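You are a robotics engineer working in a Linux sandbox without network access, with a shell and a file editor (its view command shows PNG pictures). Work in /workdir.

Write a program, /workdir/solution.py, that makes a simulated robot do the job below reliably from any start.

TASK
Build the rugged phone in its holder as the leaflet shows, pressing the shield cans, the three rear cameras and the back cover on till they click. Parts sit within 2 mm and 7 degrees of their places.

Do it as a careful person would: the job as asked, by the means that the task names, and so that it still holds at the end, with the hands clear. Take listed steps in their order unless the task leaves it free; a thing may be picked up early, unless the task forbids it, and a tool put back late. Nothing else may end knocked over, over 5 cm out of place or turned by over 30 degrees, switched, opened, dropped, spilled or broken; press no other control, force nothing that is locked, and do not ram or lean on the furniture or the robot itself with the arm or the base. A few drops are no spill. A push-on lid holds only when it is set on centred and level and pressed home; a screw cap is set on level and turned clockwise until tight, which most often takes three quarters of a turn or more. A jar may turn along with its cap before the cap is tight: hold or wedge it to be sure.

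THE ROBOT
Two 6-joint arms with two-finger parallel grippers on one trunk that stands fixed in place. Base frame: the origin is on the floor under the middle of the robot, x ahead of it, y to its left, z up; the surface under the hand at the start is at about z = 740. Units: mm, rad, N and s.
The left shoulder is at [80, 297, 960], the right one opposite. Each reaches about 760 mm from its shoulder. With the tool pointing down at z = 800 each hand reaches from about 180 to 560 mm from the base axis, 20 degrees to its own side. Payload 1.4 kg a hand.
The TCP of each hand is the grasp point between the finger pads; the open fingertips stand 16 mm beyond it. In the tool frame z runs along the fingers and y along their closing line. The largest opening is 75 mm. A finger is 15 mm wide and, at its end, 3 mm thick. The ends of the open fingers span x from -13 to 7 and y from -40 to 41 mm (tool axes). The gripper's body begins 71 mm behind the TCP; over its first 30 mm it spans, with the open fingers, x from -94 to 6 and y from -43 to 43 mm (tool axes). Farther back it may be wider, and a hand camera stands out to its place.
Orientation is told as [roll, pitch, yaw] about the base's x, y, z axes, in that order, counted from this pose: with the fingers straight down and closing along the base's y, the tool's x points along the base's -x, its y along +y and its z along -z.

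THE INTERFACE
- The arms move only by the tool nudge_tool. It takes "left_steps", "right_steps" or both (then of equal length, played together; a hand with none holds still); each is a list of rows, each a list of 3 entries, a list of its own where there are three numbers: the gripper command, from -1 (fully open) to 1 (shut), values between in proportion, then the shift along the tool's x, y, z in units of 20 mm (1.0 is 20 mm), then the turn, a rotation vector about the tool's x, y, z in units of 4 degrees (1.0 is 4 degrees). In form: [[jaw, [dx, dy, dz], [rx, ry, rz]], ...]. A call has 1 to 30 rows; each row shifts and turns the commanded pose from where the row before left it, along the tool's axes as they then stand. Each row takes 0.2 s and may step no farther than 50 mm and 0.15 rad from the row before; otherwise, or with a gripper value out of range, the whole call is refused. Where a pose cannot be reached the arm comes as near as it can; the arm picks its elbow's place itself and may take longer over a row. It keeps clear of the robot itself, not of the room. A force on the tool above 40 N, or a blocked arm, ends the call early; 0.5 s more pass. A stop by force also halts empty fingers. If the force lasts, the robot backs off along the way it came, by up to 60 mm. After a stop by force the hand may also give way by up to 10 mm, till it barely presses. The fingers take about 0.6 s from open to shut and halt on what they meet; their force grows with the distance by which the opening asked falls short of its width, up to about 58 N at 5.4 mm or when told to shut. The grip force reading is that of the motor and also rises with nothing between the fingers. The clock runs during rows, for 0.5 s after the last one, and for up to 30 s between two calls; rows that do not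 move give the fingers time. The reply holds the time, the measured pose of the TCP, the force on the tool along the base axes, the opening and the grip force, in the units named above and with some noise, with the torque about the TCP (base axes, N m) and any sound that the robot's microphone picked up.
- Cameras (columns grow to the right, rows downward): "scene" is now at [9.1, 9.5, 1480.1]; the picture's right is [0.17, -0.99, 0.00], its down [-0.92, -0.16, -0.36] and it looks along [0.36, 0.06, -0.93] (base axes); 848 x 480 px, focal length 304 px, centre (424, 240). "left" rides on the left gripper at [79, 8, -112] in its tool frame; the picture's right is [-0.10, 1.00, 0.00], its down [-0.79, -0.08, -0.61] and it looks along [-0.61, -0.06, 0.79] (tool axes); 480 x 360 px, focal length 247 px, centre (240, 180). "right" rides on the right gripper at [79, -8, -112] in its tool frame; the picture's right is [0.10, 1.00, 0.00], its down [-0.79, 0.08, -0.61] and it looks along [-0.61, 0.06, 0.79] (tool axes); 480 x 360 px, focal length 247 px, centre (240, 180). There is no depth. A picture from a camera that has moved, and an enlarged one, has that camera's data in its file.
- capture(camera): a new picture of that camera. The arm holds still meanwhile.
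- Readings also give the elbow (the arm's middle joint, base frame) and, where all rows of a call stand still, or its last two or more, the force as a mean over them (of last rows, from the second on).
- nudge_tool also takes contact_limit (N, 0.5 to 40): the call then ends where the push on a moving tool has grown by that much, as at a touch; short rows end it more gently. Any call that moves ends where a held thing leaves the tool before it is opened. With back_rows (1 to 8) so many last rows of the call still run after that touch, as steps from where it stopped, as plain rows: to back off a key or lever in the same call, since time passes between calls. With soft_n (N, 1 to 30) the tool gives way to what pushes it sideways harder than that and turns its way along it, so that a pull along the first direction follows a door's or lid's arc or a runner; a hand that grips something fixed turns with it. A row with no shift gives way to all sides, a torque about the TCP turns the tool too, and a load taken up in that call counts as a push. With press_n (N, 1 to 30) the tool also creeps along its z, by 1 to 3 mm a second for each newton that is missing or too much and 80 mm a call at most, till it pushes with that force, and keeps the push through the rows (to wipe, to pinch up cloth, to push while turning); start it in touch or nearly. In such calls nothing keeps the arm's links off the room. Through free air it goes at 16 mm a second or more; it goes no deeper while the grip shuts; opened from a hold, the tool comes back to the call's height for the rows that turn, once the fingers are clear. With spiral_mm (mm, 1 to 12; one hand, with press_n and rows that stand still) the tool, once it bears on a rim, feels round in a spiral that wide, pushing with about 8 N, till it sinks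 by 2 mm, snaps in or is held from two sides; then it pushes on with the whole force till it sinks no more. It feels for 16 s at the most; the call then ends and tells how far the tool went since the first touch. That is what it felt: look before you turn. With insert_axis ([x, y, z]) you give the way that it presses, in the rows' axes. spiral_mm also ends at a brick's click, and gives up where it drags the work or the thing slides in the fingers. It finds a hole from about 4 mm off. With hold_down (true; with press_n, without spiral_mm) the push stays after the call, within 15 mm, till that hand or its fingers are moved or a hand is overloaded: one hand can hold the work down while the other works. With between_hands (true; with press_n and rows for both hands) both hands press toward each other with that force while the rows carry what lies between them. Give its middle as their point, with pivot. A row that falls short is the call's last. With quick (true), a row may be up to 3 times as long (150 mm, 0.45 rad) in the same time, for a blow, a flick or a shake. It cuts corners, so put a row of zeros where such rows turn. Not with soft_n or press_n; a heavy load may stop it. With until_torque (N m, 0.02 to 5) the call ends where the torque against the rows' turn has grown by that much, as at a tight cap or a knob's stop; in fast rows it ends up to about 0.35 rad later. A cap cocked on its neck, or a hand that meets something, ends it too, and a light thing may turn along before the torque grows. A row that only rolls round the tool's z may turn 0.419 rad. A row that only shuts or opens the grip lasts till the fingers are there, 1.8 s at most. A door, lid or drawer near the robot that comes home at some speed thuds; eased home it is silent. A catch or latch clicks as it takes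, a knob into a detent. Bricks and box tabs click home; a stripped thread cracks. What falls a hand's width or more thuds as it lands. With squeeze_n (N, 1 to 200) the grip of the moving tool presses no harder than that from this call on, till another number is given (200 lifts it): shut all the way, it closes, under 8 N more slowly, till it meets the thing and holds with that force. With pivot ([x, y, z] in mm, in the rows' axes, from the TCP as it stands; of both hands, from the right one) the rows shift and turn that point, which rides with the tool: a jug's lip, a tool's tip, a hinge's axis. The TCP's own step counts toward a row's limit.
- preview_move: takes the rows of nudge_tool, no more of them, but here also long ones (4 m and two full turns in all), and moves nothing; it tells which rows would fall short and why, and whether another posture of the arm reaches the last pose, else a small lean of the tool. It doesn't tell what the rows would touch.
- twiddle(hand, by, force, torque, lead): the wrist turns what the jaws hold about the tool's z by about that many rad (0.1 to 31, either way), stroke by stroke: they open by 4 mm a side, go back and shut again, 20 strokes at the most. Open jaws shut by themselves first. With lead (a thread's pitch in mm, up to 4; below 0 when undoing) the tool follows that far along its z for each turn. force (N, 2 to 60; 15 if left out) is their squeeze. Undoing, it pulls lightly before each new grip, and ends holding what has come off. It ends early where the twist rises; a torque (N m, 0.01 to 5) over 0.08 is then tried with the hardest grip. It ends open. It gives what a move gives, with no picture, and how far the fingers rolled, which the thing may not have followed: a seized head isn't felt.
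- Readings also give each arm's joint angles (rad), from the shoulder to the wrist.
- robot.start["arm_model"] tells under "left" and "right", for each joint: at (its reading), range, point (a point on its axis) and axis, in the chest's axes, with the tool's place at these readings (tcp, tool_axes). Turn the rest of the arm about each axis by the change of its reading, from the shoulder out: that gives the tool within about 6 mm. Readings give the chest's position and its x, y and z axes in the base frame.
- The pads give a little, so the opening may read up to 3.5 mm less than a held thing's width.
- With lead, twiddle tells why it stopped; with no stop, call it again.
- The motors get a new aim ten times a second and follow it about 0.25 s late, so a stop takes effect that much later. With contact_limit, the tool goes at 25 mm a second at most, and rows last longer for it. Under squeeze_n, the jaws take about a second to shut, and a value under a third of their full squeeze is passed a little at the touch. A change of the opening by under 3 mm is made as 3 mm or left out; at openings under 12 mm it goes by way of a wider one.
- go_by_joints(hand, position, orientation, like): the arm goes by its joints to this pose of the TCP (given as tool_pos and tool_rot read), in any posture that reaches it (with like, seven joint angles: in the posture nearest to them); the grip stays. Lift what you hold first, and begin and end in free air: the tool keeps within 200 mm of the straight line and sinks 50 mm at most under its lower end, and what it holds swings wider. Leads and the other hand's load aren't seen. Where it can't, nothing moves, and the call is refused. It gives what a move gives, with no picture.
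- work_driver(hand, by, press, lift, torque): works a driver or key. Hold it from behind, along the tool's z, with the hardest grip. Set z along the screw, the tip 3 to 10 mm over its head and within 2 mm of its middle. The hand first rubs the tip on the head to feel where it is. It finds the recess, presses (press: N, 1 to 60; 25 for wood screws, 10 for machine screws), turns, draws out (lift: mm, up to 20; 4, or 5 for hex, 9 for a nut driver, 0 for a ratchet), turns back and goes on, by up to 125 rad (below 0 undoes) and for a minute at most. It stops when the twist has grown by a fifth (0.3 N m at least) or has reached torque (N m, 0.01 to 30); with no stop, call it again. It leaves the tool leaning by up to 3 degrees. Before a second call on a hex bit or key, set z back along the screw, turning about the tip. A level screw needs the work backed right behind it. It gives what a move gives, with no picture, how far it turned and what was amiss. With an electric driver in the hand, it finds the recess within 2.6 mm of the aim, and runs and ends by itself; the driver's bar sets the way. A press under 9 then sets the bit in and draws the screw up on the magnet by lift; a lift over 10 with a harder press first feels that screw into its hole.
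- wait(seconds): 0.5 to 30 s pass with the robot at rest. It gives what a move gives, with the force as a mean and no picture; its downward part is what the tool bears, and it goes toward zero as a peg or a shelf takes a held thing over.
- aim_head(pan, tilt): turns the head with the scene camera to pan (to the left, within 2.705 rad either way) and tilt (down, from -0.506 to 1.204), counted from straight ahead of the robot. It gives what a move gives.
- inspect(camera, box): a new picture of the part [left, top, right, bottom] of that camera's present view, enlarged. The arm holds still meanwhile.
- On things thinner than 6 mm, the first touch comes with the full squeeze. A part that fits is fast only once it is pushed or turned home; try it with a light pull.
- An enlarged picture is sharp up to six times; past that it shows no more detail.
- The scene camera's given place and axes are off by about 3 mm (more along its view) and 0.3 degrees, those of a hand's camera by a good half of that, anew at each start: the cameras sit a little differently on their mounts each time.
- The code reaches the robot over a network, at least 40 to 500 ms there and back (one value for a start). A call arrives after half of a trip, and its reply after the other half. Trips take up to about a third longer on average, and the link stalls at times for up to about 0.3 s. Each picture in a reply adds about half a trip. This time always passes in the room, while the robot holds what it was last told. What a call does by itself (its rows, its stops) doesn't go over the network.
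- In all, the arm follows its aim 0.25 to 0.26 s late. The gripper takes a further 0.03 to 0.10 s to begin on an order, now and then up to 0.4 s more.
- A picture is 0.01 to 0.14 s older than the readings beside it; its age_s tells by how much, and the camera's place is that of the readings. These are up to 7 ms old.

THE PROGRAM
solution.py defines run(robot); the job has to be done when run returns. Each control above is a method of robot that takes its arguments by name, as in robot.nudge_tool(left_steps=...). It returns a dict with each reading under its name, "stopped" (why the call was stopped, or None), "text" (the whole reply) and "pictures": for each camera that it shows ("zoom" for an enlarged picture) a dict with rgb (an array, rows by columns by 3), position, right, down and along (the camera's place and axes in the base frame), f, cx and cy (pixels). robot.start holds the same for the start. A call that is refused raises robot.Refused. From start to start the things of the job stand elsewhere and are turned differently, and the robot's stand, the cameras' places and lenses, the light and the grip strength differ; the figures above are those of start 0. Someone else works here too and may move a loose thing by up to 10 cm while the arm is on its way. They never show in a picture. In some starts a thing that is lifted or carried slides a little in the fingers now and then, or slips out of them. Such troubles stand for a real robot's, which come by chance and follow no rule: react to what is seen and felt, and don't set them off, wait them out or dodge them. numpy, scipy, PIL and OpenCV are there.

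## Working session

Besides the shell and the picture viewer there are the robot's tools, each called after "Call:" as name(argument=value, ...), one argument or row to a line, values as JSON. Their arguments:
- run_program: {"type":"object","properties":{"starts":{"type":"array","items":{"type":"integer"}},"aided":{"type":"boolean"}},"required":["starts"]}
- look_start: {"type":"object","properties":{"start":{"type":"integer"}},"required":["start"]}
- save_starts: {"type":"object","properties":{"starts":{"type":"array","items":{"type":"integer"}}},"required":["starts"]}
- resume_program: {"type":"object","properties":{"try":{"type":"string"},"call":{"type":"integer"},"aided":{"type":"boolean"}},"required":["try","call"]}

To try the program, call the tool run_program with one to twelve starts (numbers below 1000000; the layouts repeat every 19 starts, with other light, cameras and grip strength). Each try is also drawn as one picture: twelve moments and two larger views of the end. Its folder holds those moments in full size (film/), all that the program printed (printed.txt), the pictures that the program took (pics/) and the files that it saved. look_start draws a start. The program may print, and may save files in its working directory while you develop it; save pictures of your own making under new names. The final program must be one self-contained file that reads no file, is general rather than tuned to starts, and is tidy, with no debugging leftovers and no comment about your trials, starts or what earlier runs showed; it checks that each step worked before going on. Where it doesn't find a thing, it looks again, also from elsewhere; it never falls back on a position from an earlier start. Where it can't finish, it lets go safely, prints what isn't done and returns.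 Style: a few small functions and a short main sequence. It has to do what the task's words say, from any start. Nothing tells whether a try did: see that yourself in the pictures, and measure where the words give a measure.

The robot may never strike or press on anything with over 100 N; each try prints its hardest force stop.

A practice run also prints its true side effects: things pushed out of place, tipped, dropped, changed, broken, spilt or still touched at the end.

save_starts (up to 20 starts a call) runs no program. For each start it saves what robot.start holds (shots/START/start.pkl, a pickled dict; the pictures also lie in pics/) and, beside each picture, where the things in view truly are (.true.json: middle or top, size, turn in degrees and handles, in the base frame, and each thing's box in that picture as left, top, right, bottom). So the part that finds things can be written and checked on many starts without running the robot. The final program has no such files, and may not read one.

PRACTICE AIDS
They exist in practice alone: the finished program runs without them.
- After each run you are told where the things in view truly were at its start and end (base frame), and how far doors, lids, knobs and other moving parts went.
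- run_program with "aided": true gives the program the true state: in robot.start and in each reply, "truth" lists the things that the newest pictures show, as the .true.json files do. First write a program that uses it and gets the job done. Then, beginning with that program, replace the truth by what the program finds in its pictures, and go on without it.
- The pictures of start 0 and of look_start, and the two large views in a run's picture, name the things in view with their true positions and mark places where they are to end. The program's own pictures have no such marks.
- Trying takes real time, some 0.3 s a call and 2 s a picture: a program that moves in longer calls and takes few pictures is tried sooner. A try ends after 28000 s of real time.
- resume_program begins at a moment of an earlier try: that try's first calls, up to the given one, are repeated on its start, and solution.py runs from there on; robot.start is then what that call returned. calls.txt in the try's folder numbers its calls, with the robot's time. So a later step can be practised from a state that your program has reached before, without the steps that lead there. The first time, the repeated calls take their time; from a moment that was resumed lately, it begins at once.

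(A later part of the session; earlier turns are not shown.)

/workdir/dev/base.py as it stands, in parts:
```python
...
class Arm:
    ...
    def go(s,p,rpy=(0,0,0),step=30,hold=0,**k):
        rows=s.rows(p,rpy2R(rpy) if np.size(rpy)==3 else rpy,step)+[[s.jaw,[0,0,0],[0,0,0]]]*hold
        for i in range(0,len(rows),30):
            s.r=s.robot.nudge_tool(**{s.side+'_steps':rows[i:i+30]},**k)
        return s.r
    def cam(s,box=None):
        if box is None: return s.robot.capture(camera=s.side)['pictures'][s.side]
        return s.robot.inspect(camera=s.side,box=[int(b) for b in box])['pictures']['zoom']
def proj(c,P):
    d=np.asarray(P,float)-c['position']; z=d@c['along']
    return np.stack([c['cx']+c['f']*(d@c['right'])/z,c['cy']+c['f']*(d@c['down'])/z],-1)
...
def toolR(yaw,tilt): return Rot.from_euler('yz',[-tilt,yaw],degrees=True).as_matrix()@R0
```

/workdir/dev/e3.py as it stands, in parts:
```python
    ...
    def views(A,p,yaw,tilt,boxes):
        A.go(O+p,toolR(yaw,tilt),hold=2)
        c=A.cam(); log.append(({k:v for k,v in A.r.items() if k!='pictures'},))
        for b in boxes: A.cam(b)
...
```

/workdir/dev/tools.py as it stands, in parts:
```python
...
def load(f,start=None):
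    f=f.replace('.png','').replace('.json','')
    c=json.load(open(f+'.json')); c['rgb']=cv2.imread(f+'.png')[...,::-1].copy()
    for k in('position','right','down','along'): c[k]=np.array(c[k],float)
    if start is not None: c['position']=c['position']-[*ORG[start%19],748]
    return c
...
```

View /workdir/v/a.png

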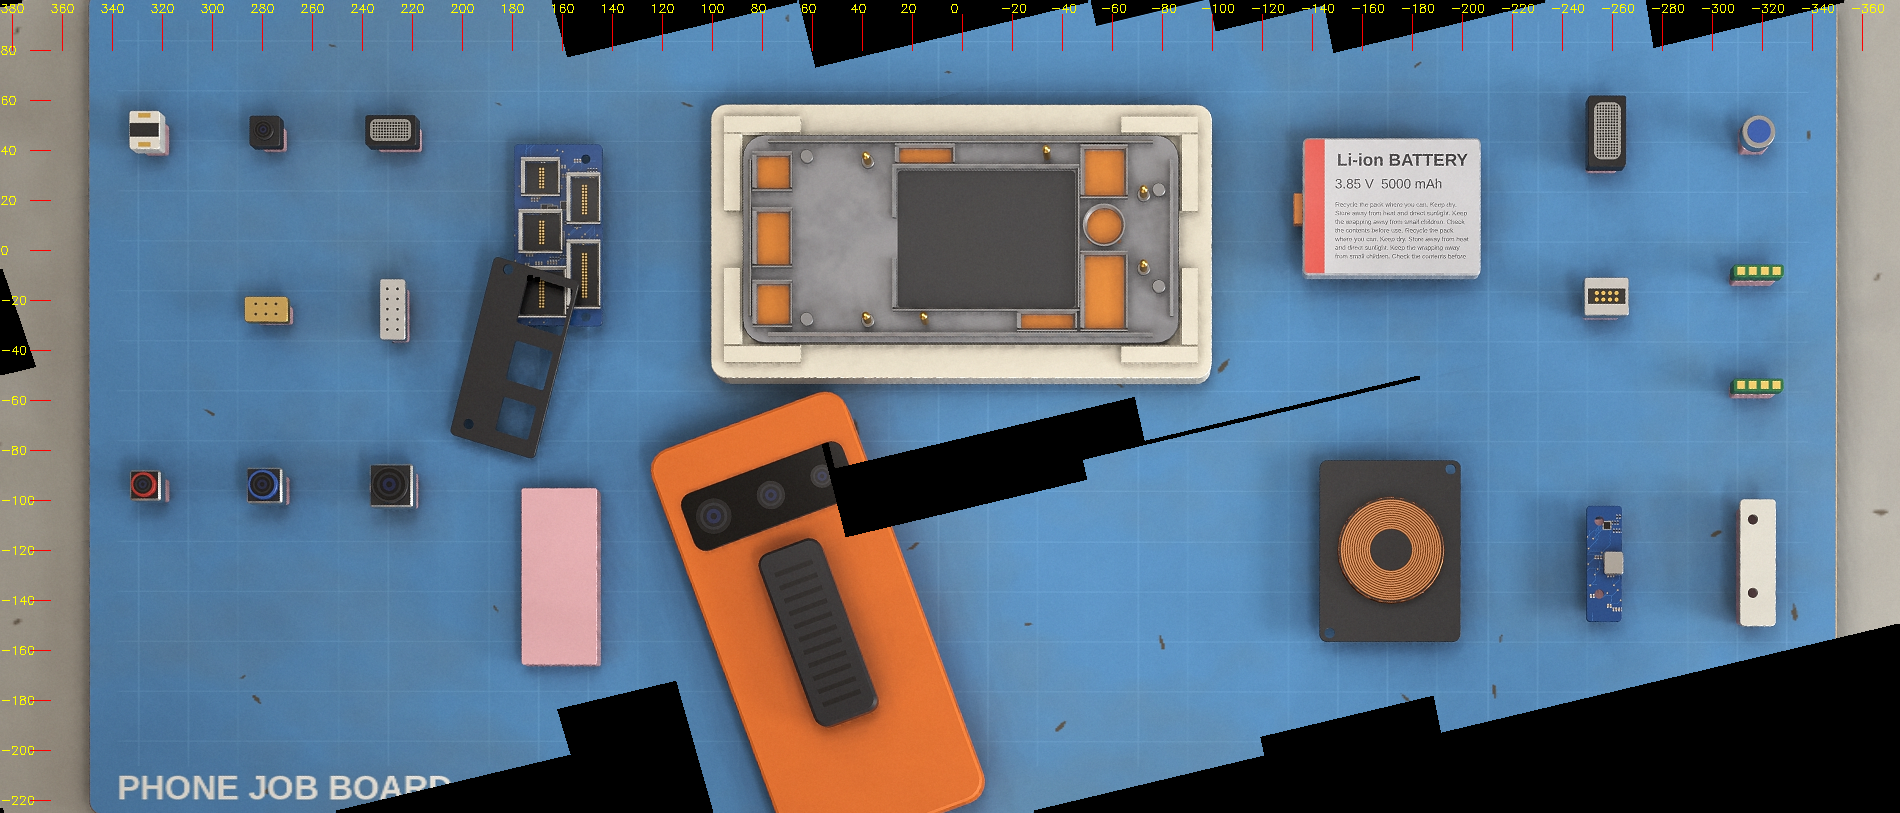

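View /workdir/v/b.png

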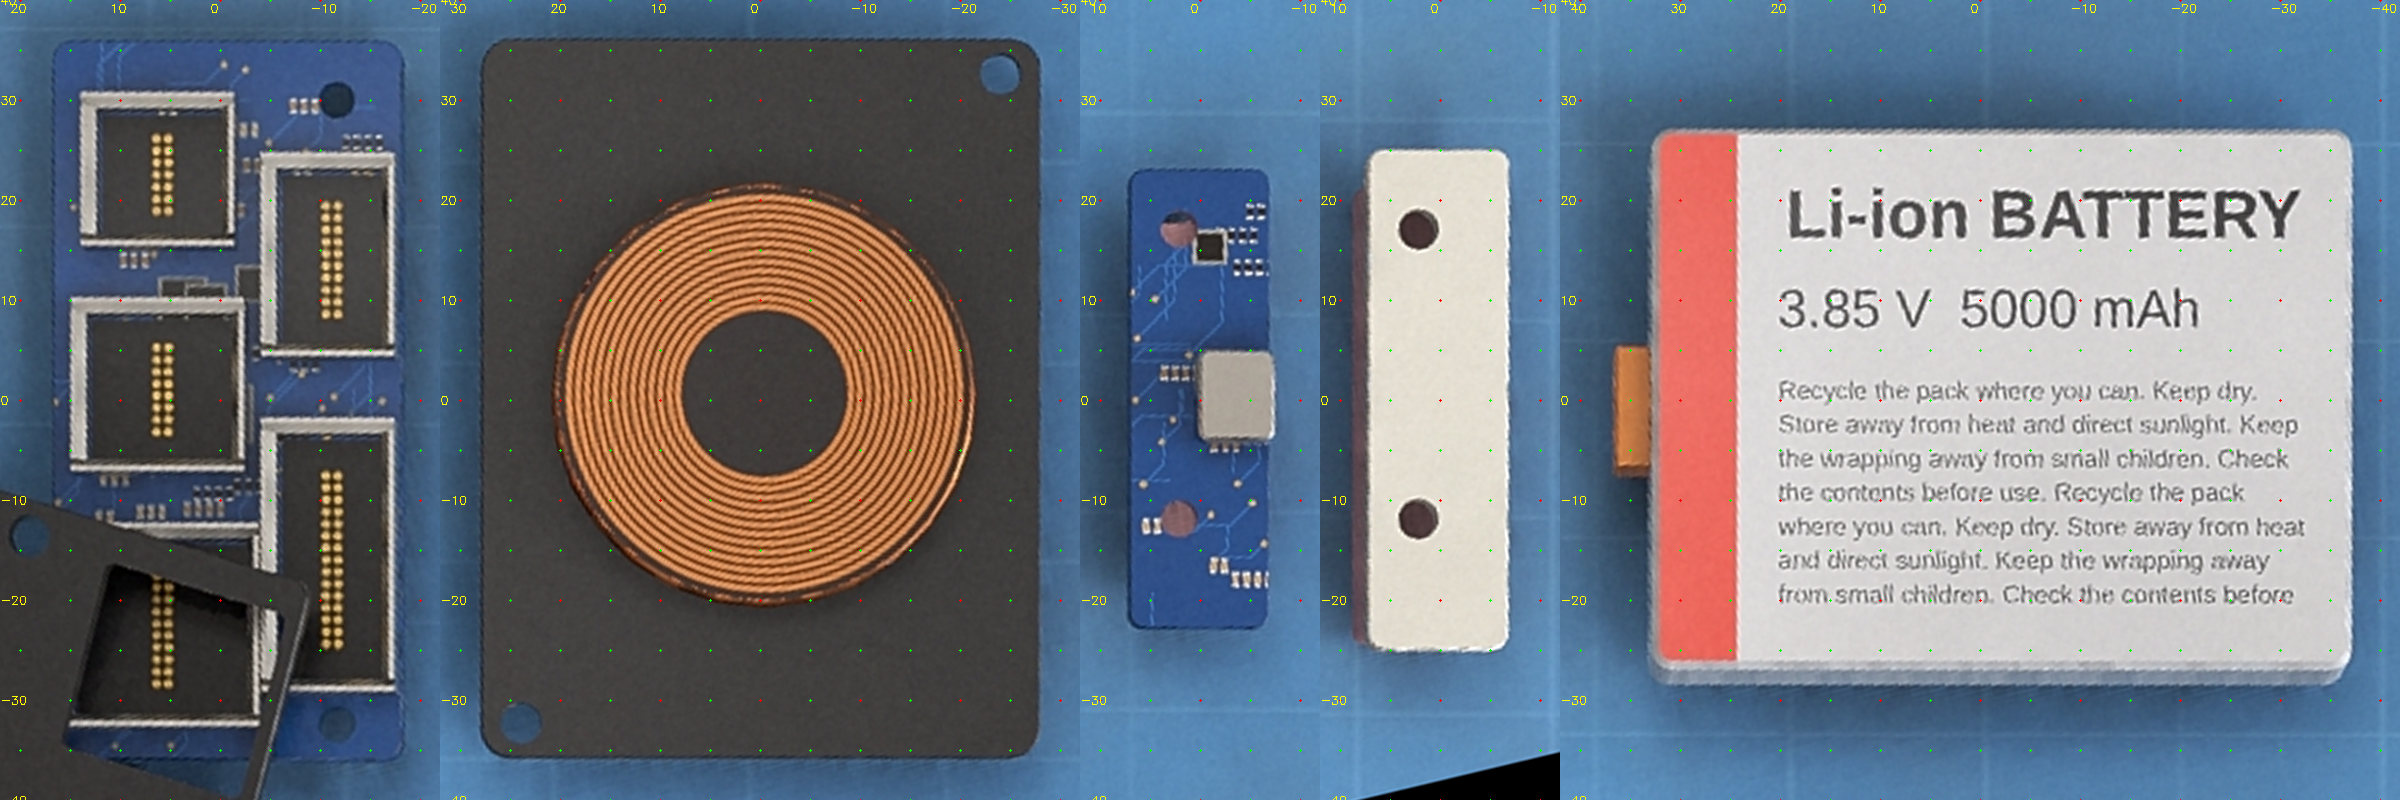

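```bash
cd /workdir; mkdir -p src; cat > src/a_head.py <<'E'
import cv2
import numpy as np
from scipy.spatial.transform import Rotation

E
cat > src/b_model.py <<'E'
# ---------------------------------------------------------------- shapes
# Lengths are in mm. The "mat frame" has the robot's axes and its origin on the mat under the phone's middle.

MAT, TABLE, PINK = (85, 145, 200), (165, 160, 150), (230, 175, 185)
WHITE, SILVER, STEEL, GREY = (232, 228, 212), (205, 203, 200), (130, 150, 170), (135, 135, 137)
DARK, BLACK, ORANGE, GOLD = (70, 70, 70), (50, 50, 50), (228, 128, 48), (200, 155, 60)
PCB, GREEN, RED, BLUE = (42, 72, 145), (35, 115, 55), (235, 95, 85), (65, 100, 195)


def box(x, y, sx, sy, z0, z1, top, side=None, corner=0.5):
    """One upright solid: middle, half sizes, heights, corner radius, colour of its top and of its sides."""
    return [[x, y, sx / 2, sy / 2, z0, z1, corner, *top, *(side or np.multiply(top, 0.75))]]


def disc(x, y, d, z0, z1, top, side=None):
    return box(x, y, d, d, z0, z1, top, side, d / 2)


def fence(x, y, sx, sy, z0, z1, thick, colour, side=None):
    """Four walls round an opening of sx by sy."""
    return sum((box(x + s * (sx + thick) / 2, y, thick, sy + 2 * thick, z0, z1, colour, side, 0)
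                + box(x, y + s * (sy + thick) / 2, sx, thick, z0, z1, colour, side, 0) for s in (-1, 1)), [])


def pocket(x, y, sx, sy, floor=ORANGE):
    return box(x, y, sx + 1, sy + 1, FLOOR, FLOOR + 0.1, floor, corner=0) \
        + fence(x, y, sx + 1, sy + 1, FLOOR, FLOOR + 1.6, 1.2, GREY, GREY)


def socket(x, y, sx, sy):
    return box(x, y, sx + 1, sy + 1, 1.6, 1.7, BLACK, corner=0) + fence(x, y, sx + 1, sy + 1, 1.6, 3.6, 1.0, SILVER, GREY)


def lens(size, ring):
    return box(0, 0, size, size, 0, 5, BLACK, STEEL) + disc(0, 0, size - 2, 5, 8, ring, BLACK) \
        + disc(0, 0, size - 5, 8, 8.05, BLACK)


FLOOR = 16.0
CORNERS = [(a, b) for a in (-1, 1) for b in (-1, 1)]
PINS = [(31.5, 36), (-31.5, 36), (32.3, -34), (-32.3, 14), (17, -72), (-12, -72)]
HOLDER = box(0, 0, 108, 198, 0, 12, WHITE, (170, 175, 170), 7) \
    + sum((box(45 * a, 78 * b, 6, 30, 12, 16, WHITE, corner=0) + box(26.5 * a, 90 * b, 31, 6, 12, 16, WHITE, corner=0)
           for a, b in CORNERS), [])
FRAME = box(0, 0, 82, 172, 12, FLOOR, GREY, BLACK, 10) \
    + pocket(26.5, 73.5, 12, 12) + pocket(0.5, 73.5, 20, 12) + pocket(-25.5, 73.5, 15, 12) \
    + pocket(26.5, -56.5, 18, 15) + pocket(-20.5, -56.5, 28, 15) \
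    + pocket(32.3, 13.5, 5, 20) + pocket(-32.3, -34, 5, 20) + pocket(0, -10, 54, 70, DARK) \
    + disc(5.5, -56.5, 14, FLOOR, FLOOR + 0.1, ORANGE) \
    + sum((disc(x, y, 3, FLOOR, 25, GOLD, (150, 105, 30)) for x, y in PINS), [])
ANTENNA = box(0, 0, 5, 20, 0, 6, GREEN) + sum((box(0, y, 3.4, 3.2, 6, 6.05, (240, 210, 110), corner=0) for y in (-7.5, -2.5, 2.5, 7.5)), [])
SHAPES = {
    'main board': box(0, 0, 72, 35, 0, 1.6, PCB, corner=2) + socket(23, 6.5, 12, 12) + socket(1.5, 6.5, 14, 14)
    + socket(-22.5, 6.5, 17, 17) + socket(14.5, -10.5, 17, 10) + socket(-15.5, -10.5, 24, 10),
    'headphone socket': box(0, 0, 15, 12, 0, 6.5, WHITE, corner=1) + box(0, 0, 5.5, 11.5, 6.5, 6.55, BLACK, corner=0),
    'earpiece': box(0, 0, 20, 12, 0, 6.5, BLACK, corner=1) + box(0, 0, 16, 8, 6.5, 6.55, (150, 150, 145), corner=2),
    'selfie camera': box(0, 0, 12, 12, 0, 5.5, BLACK, corner=1) + disc(0, 0, 8, 5.5, 7, BLACK),
    'long shield can': box(0, 0, 24, 10, 0, 4, SILVER, STEEL, 1),
    'short shield can': box(0, 0, 17, 10, 0, 4, (205, 170, 85), (115, 115, 70), 1),
    'large camera': lens(17, BLACK),
    'medium camera': lens(14, BLUE),
    'small camera': lens(12, (200, 55, 45)),
    'loudspeaker': box(0, 0, 28, 15, 0, 7, BLACK, corner=1) + box(0, 0, 23, 10.5, 7, 7.05, (150, 150, 145), corner=2.5),
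    'vibration motor': disc(0, 0, 13, 0, 7, (170, 170, 165), STEEL) + disc(0, 0, 9, 7, 7.05, BLUE),
    'sim reader': box(0, 0, 18, 15, 0, 6, SILVER, STEEL, 1) + box(0, 0, 15, 6, 6, 6.05, (100, 85, 55), corner=0),
    'charge port board': box(0, 0, 46, 14, 0, 1.6, PCB, corner=1) + box(0.5, -3.5, 9, 7.5, 1.6, 4.8, (185, 180, 172), GREY, 1),
    'port guard': box(0, 0, 50, 14, 4, 6, WHITE, corner=1.5) + box(22, 0, 2, 12, 0, 4, WHITE) + box(-22, 0, 2, 12, 0, 4, WHITE),
    'far antenna strip': ANTENNA,
    'near antenna strip': ANTENNA,
    'battery': box(0, 0, 54, 70, 0, 7.5, (215, 212, 212), (160, 170, 185), 2) + box(0, 30.5, 53, 8, 7.5, 7.55, RED, corner=0)
    + box(0, 37, 12, 4, 2, 6, (205, 125, 50)),
    'charging coil': box(0, 0, 72, 56, 0, 2, DARK, corner=2.5) + disc(0, 0, 42, 2, 5, (190, 120, 70), (110, 60, 30))
    + disc(0, 0, 16.5, 5, 5.05, DARK),
}
# Where each part waits on its foam block: x, y, turn in degrees, and the block's size.
KIT = {
    'main board': (3, 160, 0, 50, 25), 'headphone socket': (43, 322, 0, 12, 9), 'earpiece': (43, 225, 90, 9, 17),
    'selfie camera': (43, 275, 0, 9, 9), 'long shield can': (-27, 225, 0, 21, 7), 'short shield can': (-27, 275, 90, 7, 14),
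    'large camera': (-97, 225, 0, 14, 14), 'medium camera': (-97, 275, 0, 11, 11), 'small camera': (-97, 322, 0, 9, 9),
    'camera bracket': (-132, 160, 0, 70, 30), 'loudspeaker': (43, -255, 0, 25, 12), 'vibration motor': (43, -315, 0, 10, 10),
    'sim reader': (-22, -255, 90, 12, 15), 'charge port board': (-127, -255, 0, 34, 11), 'port guard': (-127, -315, 0, 47, 12),
    'far antenna strip': (-12, -315, 0, 4, 17), 'near antenna strip': (-57, -315, 0, 4, 17),
    'battery': (13, -170, 0, 40, 52), 'charging coil': (-122, -170, 0, 52, 42),
}
FOAM = 8.0
BOARD = box(-62, 0, 330, 700, -8, 0, MAT, (150, 130, 90), 5) + HOLDER \
    + sum((box(x, y, sx, sy, 0, FOAM, PINK, (185, 140, 160)) for x, y, _, sx, sy in KIT.values()), [])
GRID_X, GRID_Y = np.arange(-197, 84, 20.0), np.arange(-330, 331, 20.0)

E
cat > src/c_geom.py <<'E'
# ---------------------------------------------------------------- poses

def pose(p=(0, 0, 0), rotation=np.eye(3)):
    T = np.eye(4)
    T[:3, :3], T[:3, 3] = rotation, p
    return T


def turn(axes, *degrees):
    return Rotation.from_euler(axes, degrees if len(degrees) > 1 else degrees[0], degrees=True).as_matrix()


def flat(x, y, z, yaw=0.0):
    return pose((x, y, z), turn('z', yaw))


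def inv(T):
    return pose(-T[:3, :3].T @ T[:3, 3], T[:3, :3].T)


def carry(T, points):
    return np.asarray(points, float) @ T[:3, :3].T + T[:3, 3]


def step_pose(step):
    return pose(step[:3], Rotation.from_rotvec(step[3:]).as_matrix())


def step_of(T):
    return np.r_[T[:3, 3], Rotation.from_matrix(T[:3, :3]).as_rotvec()]


def yaw_of(T):
    return np.degrees(np.arctan2(T[1, 0], T[0, 0]))


def lean_of(T):
    return np.degrees(np.arccos(np.clip(T[2, 2], -1, 1)))


def unit(v):
    return v / (np.linalg.norm(v, axis=-1, keepdims=True) + 1e-9)


E
cat > src/d_vision.py <<'E'
# ---------------------------------------------------------------- seeing

class View:
    """A picture with its camera's pose in the mat frame, and a mask of what the hand doesn't hide."""

    def __init__(self, picture, T):
        self.rgb, self.f, self.T = picture['rgb'].astype(np.float32), picture['f'], T
        self.centre = np.array([picture['cx'], picture['cy']]) - 0.5
        self.free = np.ones(self.rgb.shape[:2], np.uint8)

    def pixels(self, points):
        p = carry(inv(self.T), points)
        return self.centre + self.f * p[..., :2] / np.maximum(p[..., 2:], 1)

    def rays(self, uv):
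        return unit(np.c_[(uv - self.centre) / self.f, np.ones(len(uv))]) @ self.T[:3, :3].T

    def shows(self, uv):
        size = np.array(self.free.shape[::-1])
        at = np.clip(uv, 0, size - 1).astype(int)
        return ((uv > 3) & (uv < size - 4)).all(1) & (self.free[at[:, 1], at[:, 0]] > 0)

    def sample(self, uv):
        return cv2.remap(self.rgb, uv.astype(np.float32), None, cv2.INTER_LINEAR, borderMode=cv2.BORDER_REPLICATE)


def camera_pose(picture):
    axes = np.column_stack([picture['right'], picture['down'], picture['along']])
    return pose(picture['position'], Rotation.from_matrix(axes).as_matrix())


def cast(things, eye, rays):
    """How far each ray goes among the things, given as (solids, pose), and the colour that it meets."""
    depth, colour = np.full(len(rays), 1e4), np.tile(np.array(TABLE, float), (len(rays), 1))
    for solids, T in things:
        solids, o, d = np.asarray(solids), carry(inv(T), eye), rays @ T[:3, :3] + 1e-9
        low = np.c_[solids[:, :2] - solids[:, 2:4], solids[:, 4]] - o
        high = np.c_[solids[:, :2] + solids[:, 2:4], solids[:, 5]] - o
        middle, reach = (low + high) / 2, np.linalg.norm(high - low, axis=1) / 2
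        r, s = np.nonzero((d @ middle.T) ** 2 > (middle ** 2).sum(1) - reach ** 2)
        a, b = low[s] / d[r], high[s] / d[r]
        enter, leave = np.minimum(a, b), np.maximum(a, b)
        k = solids[s, 6] >= solids[s, 2:4].max(1)
        dk, mk = d[r[k], :2], middle[s[k], :2]
        dd = (dk ** 2).sum(1)
        along = (dk * mk).sum(1) / dd
        half = along ** 2 - ((mk ** 2).sum(1) - solids[s[k], 2] ** 2) / dd
        half = np.sign(half) * np.sqrt(np.abs(half))
        enter[k, :2], leave[k, :2] = (along - half)[:, None], (along + half)[:, None]
        t = enter.max(1)
        hits = np.flatnonzero((t < leave.min(1)) & (t > 0) & (t < depth[r]))
        hits = hits[np.argsort(-t[hits])]
        depth[r[hits]] = t[hits]
        colour[r[hits]] = np.where((enter[hits, 2] >= t[hits])[:, None], solids[s[hits], 7:10], solids[s[hits], 10:13])
    return depth, colour


def rims(solids, eye, spacing):
    """Points and directions along the rims of the solids, and up the flanks of tall round ones."""
    out = []
    for index, (x, y, hx, hy, z0, z1, corner) in enumerate(np.asarray(solids)[:, :7]):
        if corner >= max(hx, hy):
            a = np.linspace(0, 2 * np.pi, max(10, int(2 * np.pi * hx / spacing)), endpoint=False)
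            n = np.c_[np.cos(a), np.sin(a)]
            xy = n * hx + (x, y)
            across = unit(np.array([y - eye[1], eye[0] - x]))
            out += [[[*((x, y) + s * hx * across), z, 0, 0, 1, index]] for s in (-1, 1) for z in np.arange(z0 + 2.5, z1 - 1, spacing)]
        else:
            xs, ys = ((np.arange(k) + 0.5) / k * 2 * h - h for h in (hx - corner, hy - corner)
                      for k in [int(2 * h / spacing + 0.5) or 1])
            xy = np.vstack([np.c_[0 * ys + s * hx, ys] for s in (-1, 1)] + [np.c_[xs, 0 * xs + s * hy] for s in (-1, 1)]) + (x, y)
            n = np.repeat([[-1, 0], [1, 0], [0, -1], [0, 1]], [len(ys)] * 2 + [len(xs)] * 2, 0)
        rows = np.c_[xy, np.full(len(xy), z1), -n[:, 1], n[:, 0], np.zeros(len(xy)), np.full(len(xy), index)]
        out.append(rows)
        if z1 - z0 > 0.5:
            out.append(rows[((eye[:2] - xy) * n).sum(1) > 0] - (0, 0, z1 - z0, 0, 0, 0, 0))
    return np.vstack(out)


class Edges:
    """The edge points of some things that a view should show, with the change of colour across each."""

    def __init__(self, view, things, others=(), grid=False, gap=5):
        eye, rows = view.T[:3, 3], []
        for number, (solids, T) in enumerate(things):
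            solids = np.asarray(solids)
            distance = max(np.linalg.norm(T[:3, 3] - eye) if solids[:, 2].max() < 100 else eye[2], 120)
            r = rims(solids, carry(inv(T), eye), gap * distance / view.f)
            rows.append(np.c_[carry(T, r[:, :3]), r[:, 3:6] @ T[:3, :3].T, r[:, 6], np.full(len(r), number)])
        if grid:
            rows.append([[x, y + 10, 0, 0, 1, 0, -1, -1] for x in GRID_X for y in GRID_Y[:-1]]
                        + [[x + 10, y, 0, 1, 0, 0, -2, -1] for x in GRID_X[:-1] for y in GRID_Y])
        rows = np.vstack(rows)
        rows = rows[view.shows(view.pixels(rows[:, :3]))]
        uv = view.pixels(rows[:, :3])
        tangent = view.pixels(rows[:, :3] + rows[:, 3:6]) - uv
        normal = unit(tangent)[:, ::-1] * (1, -1)
        depth, colour = cast([*things, *others], eye, view.rays(np.vstack([uv, uv + 1.5 * normal, uv - 1.5 * normal])))
        n, line = len(rows), rows[:, 6] < 0
        change = colour[n:2 * n] - colour[2 * n:]
        change[line] = 20
        keep = (depth[:n] > np.linalg.norm(rows[:, :3] - eye, axis=1) - 0.3) & (np.linalg.norm(change, axis=1) > 30)
        self.view, self.points, self.normal, self.change, self.line = view, rows[keep, :3], normal[keep], change[keep], line[keep]
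        self.rows, self.length = rows[keep], np.linalg.norm(tangent[keep], axis=1)

    def responses(self, reach):
        """How much the picture looks like each edge (0 to 1), at every half pixel across it."""
        uv, across = self.view.pixels(self.points), np.arange(-2 * reach - 4, 2 * reach + 5) / 2
        middle = uv[:, None] + self.normal[:, None] * across[:, None]
        along = self.normal[:, ::-1] * (1, -1) * np.where(self.line, 1.5 * self.length, 1)[:, None]
        profile = np.mean([self.view.sample(middle + k * along[:, None]) for k in (-2, -1, 0, 1, 2)], 0)
        profile = np.einsum('nkc,nc->nk', profile, unit(self.change))
        slope = (profile[:, 6:-2] - profile[:, 2:-6]) / (0.5 * np.linalg.norm(self.change, axis=1)[:, None])
        ridge = (profile[:, 4:-4] - np.maximum(profile[:, 8:], profile[:, :-8])) / 5
        value = np.maximum(np.where(self.line[:, None], ridge, slope), 0)
        return value / (value + 0.5)


def peaks(response, expected, width):
    """The likeliest place of each edge near where it is expected, in pixels, and its strength."""
    reach = (response.shape[1] - 1) / 4
    across = np.arange(1, response.shape[1] - 1) / 2 - reach
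    a, b, c = response[:, :-2], response[:, 1:-1], response[:, 2:]
    score = b * ((b >= a) & (b > c)) * np.exp(-0.5 * ((across - expected[:, None]) / width) ** 2)
    row, k = np.arange(len(b)), score.argmax(1)
    a, b, c = a[row, k], b[row, k], c[row, k]
    return across[k] + np.clip(0.25 * (c - a) / (2 * b - a - c + 1e-6), -0.3, 0.3), b * (score[row, k] > 0)


def slopes(edges, frame):
    """Pixels that each edge point moves across its edge for a small step, in the frame's axes, of what it is on."""
    view = edges.view
    p = carry(inv(view.T), edges.points)
    g = np.c_[edges.normal, -(edges.normal * p[:, :2]).sum(1) / p[:, 2]] * view.f / p[:, 2:]
    g = g @ view.T[:3, :3].T @ frame[:3, :3]
    return np.c_[g, np.cross(carry(inv(frame), edges.points), g)]


def fit(edge_sets, frame, spread, reach, centre=np.zeros(6)):
    """The small step that lays the edges on the pictures' own, given its expected size along and about the frame's axes.

    Also gives the share of the edges that is then found, and the step's covariance.
    """
    J = np.vstack([slopes(e, frame) for e in edge_sets])
    prior = np.diag(1 / np.square(np.r_[spread[:3], np.radians(spread[3:])]))
    if len(J) < 8:
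        return np.zeros(6), 0.0, np.linalg.inv(prior)
    response = np.vstack([e.responses(reach) for e in edge_sets if len(e.points)])
    step = np.zeros(6)
    for width in np.geomspace(reach / 1.5, 0.7, 9):
        found, strength = peaks(response, J @ step, 1.5 * width)
        weight = strength ** 2 / (1 + ((found - J @ step) / width) ** 2) ** 2 / (0.5 + width ** 2)
        H = J.T @ (J * weight[:, None]) + prior
        step = np.linalg.solve(H, J.T @ (weight * found) + prior @ centre)
    return step, np.mean((strength > 0.35) & (np.abs(found - J @ step) < 1.2)), np.linalg.inv(H)


def gradients(view, shrink):
    """The picture's colour slopes along columns and rows, smaller and with strong edges toned down."""
    small = cv2.GaussianBlur(cv2.resize(view.rgb, None, fx=1 / shrink, fy=1 / shrink, interpolation=cv2.INTER_AREA), (0, 0), 0.9)
    g = np.array([cv2.Sobel(small, -1, 1, 0), cv2.Sobel(small, -1, 0, 1)]) / 8
    free = cv2.resize(view.free, small.shape[1::-1], interpolation=cv2.INTER_NEAREST)
    return g * (free / (np.sqrt((g ** 2).sum((0, 3))) + 12))[..., None].astype(np.float32)


def slide(edges, reach, shrink=2, slopes_seen=None):
    """The shift in the picture, up to reach pixels, at which the edges match best, and how well (0 to 1)."""
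    g = gradients(edges.view, shrink) if slopes_seen is None else slopes_seen
    k = ~edges.line
    if k.sum() < 8:
        return np.zeros(2), 0.0
    at = np.rint((edges.view.pixels(edges.points[k]) + 0.5) / shrink - 0.5).astype(int)
    low, size, pad = at.min(0), np.ptp(at, axis=0) + 1, int(reach / shrink) + 1
    score = 0
    for axis in (0, 1):
        template = np.zeros((size[1], size[0], 3), np.float32)
        np.add.at(template, (at[:, 1] - low[1], at[:, 0] - low[0]), unit(edges.change[k]) * edges.normal[k, axis, None])
        padded = cv2.copyMakeBorder(g[axis], pad, pad, pad, pad, cv2.BORDER_CONSTANT)
        window = padded[low[1]:low[1] + size[1] + 2 * pad, low[0]:low[0] + size[0] + 2 * pad]
        score = score + cv2.matchTemplate(window, template, cv2.TM_CCORR)
    _, best, _, where = cv2.minMaxLoc(score)
    return (np.array(where) - pad) * float(shrink), best / k.sum()


def place_camera(views, things, others, reach, spread=(20, 20, 20, 5, 5, 5), rounds=(8, 4, 3)):
    """Corrects the pose that the views share, by the things of known place. Gives the share of edges found."""
    def move(T):
        for view in views:
            view.T = T

    first = views[0]
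    if reach:
        shift, _ = slide(Edges(first, things, others), reach)
        move(first.T @ pose(rotation=Rotation.from_rotvec(np.array([shift[1], -shift[0], 0]) / first.f).as_matrix()))
    for width in rounds:
        frame = first.T @ pose((0, 0, 150))
        step, share, cov = fit([Edges(v, things, others, grid=width < 5) for v in views], frame, spread, width)
        move(frame @ inv(step_pose(step)) @ inv(frame) @ first.T)
    return share


E
cat > dev/lib.py <<'E'
import glob,json,pickle,os,sys,time
for f in sorted(glob.glob('/workdir/src/[a-x]_*.py')): exec(compile(open(f).read(),f,'exec'))
np.set_printoptions(precision=2,suppress=True,linewidth=160)
ORG={0:(410,86),1:(560,-64),2:(510,-14),3:(410,-14),4:(460,86),5:(460,86),6:(510,-14),7:(460,86),8:(460,36),9:(510,86),10:(410,86),11:(460,-14),12:(560,136),13:(410,86),14:(510,36),15:(510,-14),16:(460,36),17:(510,136),18:(510,86)}
def loadpic(f):
    f=f.replace('.png','').replace('.json','')
    c=json.load(open(f+'.json')); c['rgb']=cv2.imread(f+'.png')[...,::-1].copy(); return c
def loadview(f,start):
    c=loadpic(f); v=View(c,pose(-np.array([*ORG[start%19],748.]))@camera_pose(c)); v.name=f; return v
def kit_things(skip=()):
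    return [(BOARD,np.eye(4)),(FRAME,np.eye(4))]+[(SHAPES[n],flat(k[0],k[1],FOAM,k[2])) for n,k in KIT.items() if n in SHAPES and n not in skip and n!='camera bracket']
def draw(view,edges,s=2,reach=3):
    im=cv2.resize(view.rgb.astype(np.uint8)[...,::-1],None,fx=s,fy=s,interpolation=cv2.INTER_CUBIC)
    m=cv2.resize(view.free,im.shape[1::-1],interpolation=cv2.INTER_NEAREST)==0
    im[m]=im[m]//2+np.array([60,0,60],np.uint8)
    for e in edges:
        if not len(e.points): continue
        f,st=peaks(e.responses(reach),np.zeros(len(e.points)),1.0)
        for p,ok in zip(view.pixels(e.points),(st>.35)&(abs(f)<1.2)):
            cv2.circle(im,tuple(np.rint(((p+.5)*s-.5)*16).astype(int)),16,(0,255,0) if ok else (0,0,255),-1,cv2.LINE_AA,4)
    return im
def sheet(ims,cols,out):
    h=max(i.shape[0] for i in ims); w=max(i.shape[1] for i in ims)
    M=np.zeros((-(-len(ims)//cols)*h,cols*w,3),np.uint8)
    for k,i in enumerate(ims): M[k//cols*h:k//cols*h+i.shape[0],k%cols*w:k%cols*w+i.shape[1]]=i
    cv2.imwrite(out,M)
E
cat > dev/t1.py <<'E'
exec(open('/workdir/dev/lib.py').read())
th=kit_things()
groups=[]
for s in (14,2,18,16):
    vs=[loadview(f,s) for f in sorted(glob.glob(f'runs/007_start{s}/pics/*zoom.png'))]
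    T0=vs[0].T; t=time.time()
    sh=place_camera(vs,th,[],40)
    print(s,sh,step_of(inv(T0)@vs[0].T)*[1,1,1,57,57,57],time.time()-t); groups.append(vs)
fs=sorted(glob.glob('runs/008_start13/pics/*.png'))[3:]
for i in range(0,len(fs),7):
    vs=[loadview(f,13) for f in fs[i:i+7]]
    vs[0].free[175:]=0
    T0=vs[0].T; t=time.time()
    sh0=place_camera(vs[:1],th,[],40,rounds=(10,6,4,3)); t1=time.time()-t
    for v in vs: v.T=vs[0].T
    T1=vs[0].T
    sh=place_camera(vs[1:],th,[],0,rounds=(4,3)); vs[0].T=vs[1].T
    print(i,sh0,sh,step_of(inv(T0)@vs[0].T)*[1,1,1,57,57,57],step_of(inv(T1)@vs[0].T)*[1,1,1,57,57,57],t1); groups.append(vs)
pickle.dump([[(v.name,v.T) for v in g] for g in groups],open('dev/groups.pkl','wb'))
sheet([draw(v,[Edges(v,th,grid=True)],s) for v,s in [(groups[1][0],1.1),(groups[1][8],1.1),(groups[4][0],2),(groups[10][0],2)]],2,'v/a.png')
E
python3 dev/t1.py
```

```text
14 0.6511547939710012 [-1.96 -4.21 -0.49 -0.23  0.08 -0.03] 1.2611560821533203
2 0.45996959246486446 [-1.47 -1.76 -2.8  -0.04 -0.06 -0.02] 2.889352560043335
18 0.6667219091813059 [-2.08 -0.78  3.66 -0.18 -0.14  0.14] 1.2419981956481934
16 0.7268248992386923 [-5.43 -3.21 -3.54  0.1   0.33 -0.14] 1.4219729900360107
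0 0.8219493476592479 0.5679585152838428 [ 8.34 12.15 -2.46  4.51 -0.17  1.53] [ 0.6  -0.15 -0.01 -0.03 -0.16 -0.  ] 0.14820241928100586
7 0.803921568627451 0.547926106657372 [11.93 14.03 -0.35  4.49  1.02  2.07] [-0.16  1.7  -0.4   0.45  0.09 -0.03] 0.13784313201904297
14 0.7616959064327485 0.5489749430523918 [ 13.33  -7.03 -10.74   2.41  -3.07  -1.14] [ 0.43 -0.3   0.24 -0.13 -0.15  0.11] 0.11091065406799316
21 0.4397031539888683 0.4364928909952607 [13.63  1.74 -3.2   1.47 -3.69 -1.75] [ 1.46 -1.94 -0.61 -0.79 -0.35 -0.33] 0.10607290267944336
28 0.7695417789757413 0.587012987012987 [-0.49  5.52  1.15  1.27  2.62  3.62] [-0.16 -0.73 -0.43 -0.25  0.05  0.06] 0.12032341957092285
35 0.6930352536543423 0.5984900480439259 [14.21  4.8   2.83  4.14  0.01  2.69] [-0.17 -0.07  0.13 -0.01  0.03  0.06] 0.15667009353637695
42 0.8239234449760765 0.5769764216366158 [ 6.06 13.32 -1.71  4.86 -1.21  0.7 ] [ 0.89  1.11  0.75  0.35 -0.26 -0.06] 0.13007593154907227
49 0.8079561042524005 0.5983135300881564 [11.18 -2.24 -4.95  1.13 -3.81 -2.02] [-0.11  0.62 -0.01  0.19  0.04 -0.1 ] 0.1030120849609375
```

View /workdir/v/a.png

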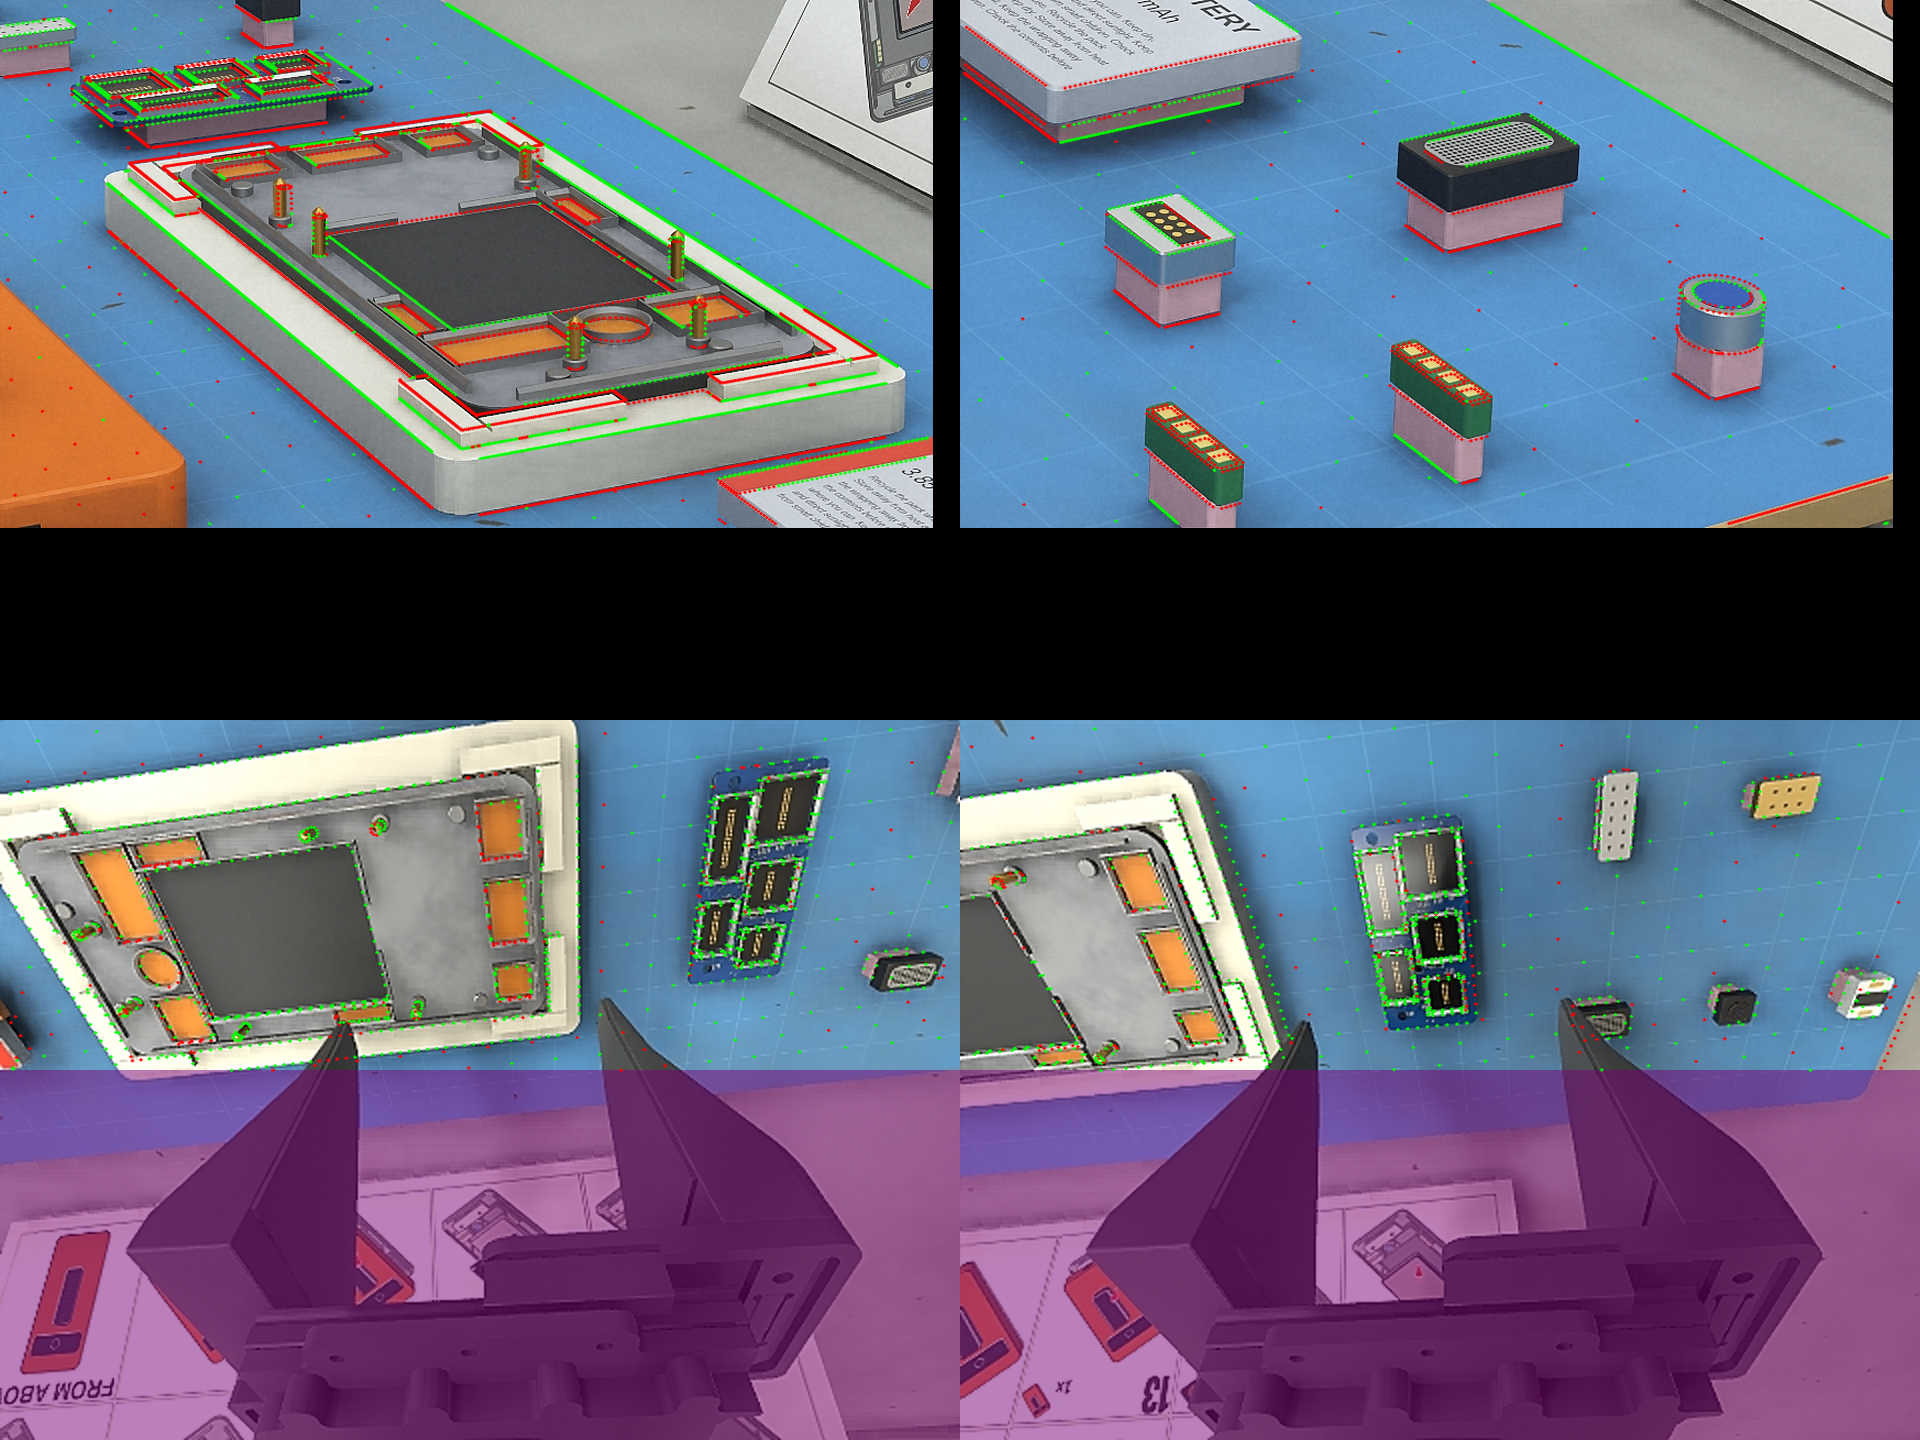

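```bash
cd /workdir; cat > dev/e4.py <<'E'
def kit_things(skip=()):
    return [(BOARD,np.eye(4)),(FRAME,np.eye(4))]+[(SHAPES[n],flat(k[0],k[1],FOAM,k[2])) for n,k in KIT.items() if n in SHAPES and n not in skip and n!='camera bracket']
def run(robot):
    t={x['name']:x for x in robot.start['truth']}
    O=np.array(t['earpiece']['centre'])-[43,225,0]; O[2]=748
    W=pose(-O); th=kit_things()
    L=Arm(robot,'left'); R=Arm(robot,'right')
    log=[]
    left=O[1]>50
    A,B=(L,R) if left else (R,L)
    B.go([200,-450 if left else 450,1000])
    A.jaw=0
    names=[n for n,k in KIT.items() if (k[1]>0)==left]
    pts=[(n,KIT[n][0],KIT[n][1]) for n in names]+[('br',t['camera bracket']['centre'][0]-O[0],t['camera bracket']['centre'][1]-O[1])]*int(left)
    pts+=[('ph',x,y) for x,y in ([(0,55),(20,10),(-20,-55)] if left else [(0,-65),(25,-50),(-30,-34),(30,14)])]
    for yaw,tilt in [(0,5),(-80 if left else 80,25),(50 if left else -50,10)]:
        for n,x,y in pts:
            Rt=toolR(yaw,tilt); p=O+[x,y,50]+Rt[:,0]*(-12)
            if O[0]+x<300 and abs(yaw)<70: continue
            A.go(p,Rt,hold=2)
            c=A.cam(); v=View(c,W@camera_pose(c)); v.free[175:]=0
            sh=place_camera([v],th,[],45,rounds=(10,6,4,3))
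            u=v.pixels([x,y,12.]); h=90 if n in('main board','battery','charging coil','br','ph','port guard','charge port board') else 45
            u=np.clip(u,[h,h*.75],[480-h,360-h*.75])
            z=A.cam([u[0]-h,u[1]-h*.75,u[0]+h,u[1]+h*.75])
            log.append(dict(n=n,side=A.side,r={k:x for k,x in A.r.items() if k not in('pictures','truth')},c=c,z=z,T=v.T,sh=sh,cmd=pose(A.p,A.R),O=O))
            print(n,round(sh,2),A.r['stopped'])
    pickle.dump(log,open('log.pkl','wb'))
E
cat src/[a-d]_*.py > solution.py; sed -e 's/^def proj.*/def _proj(c,P):/' dev/base.py >> solution.py; cat dev/e4.py >> solution.py
```

```text
(no output)
```

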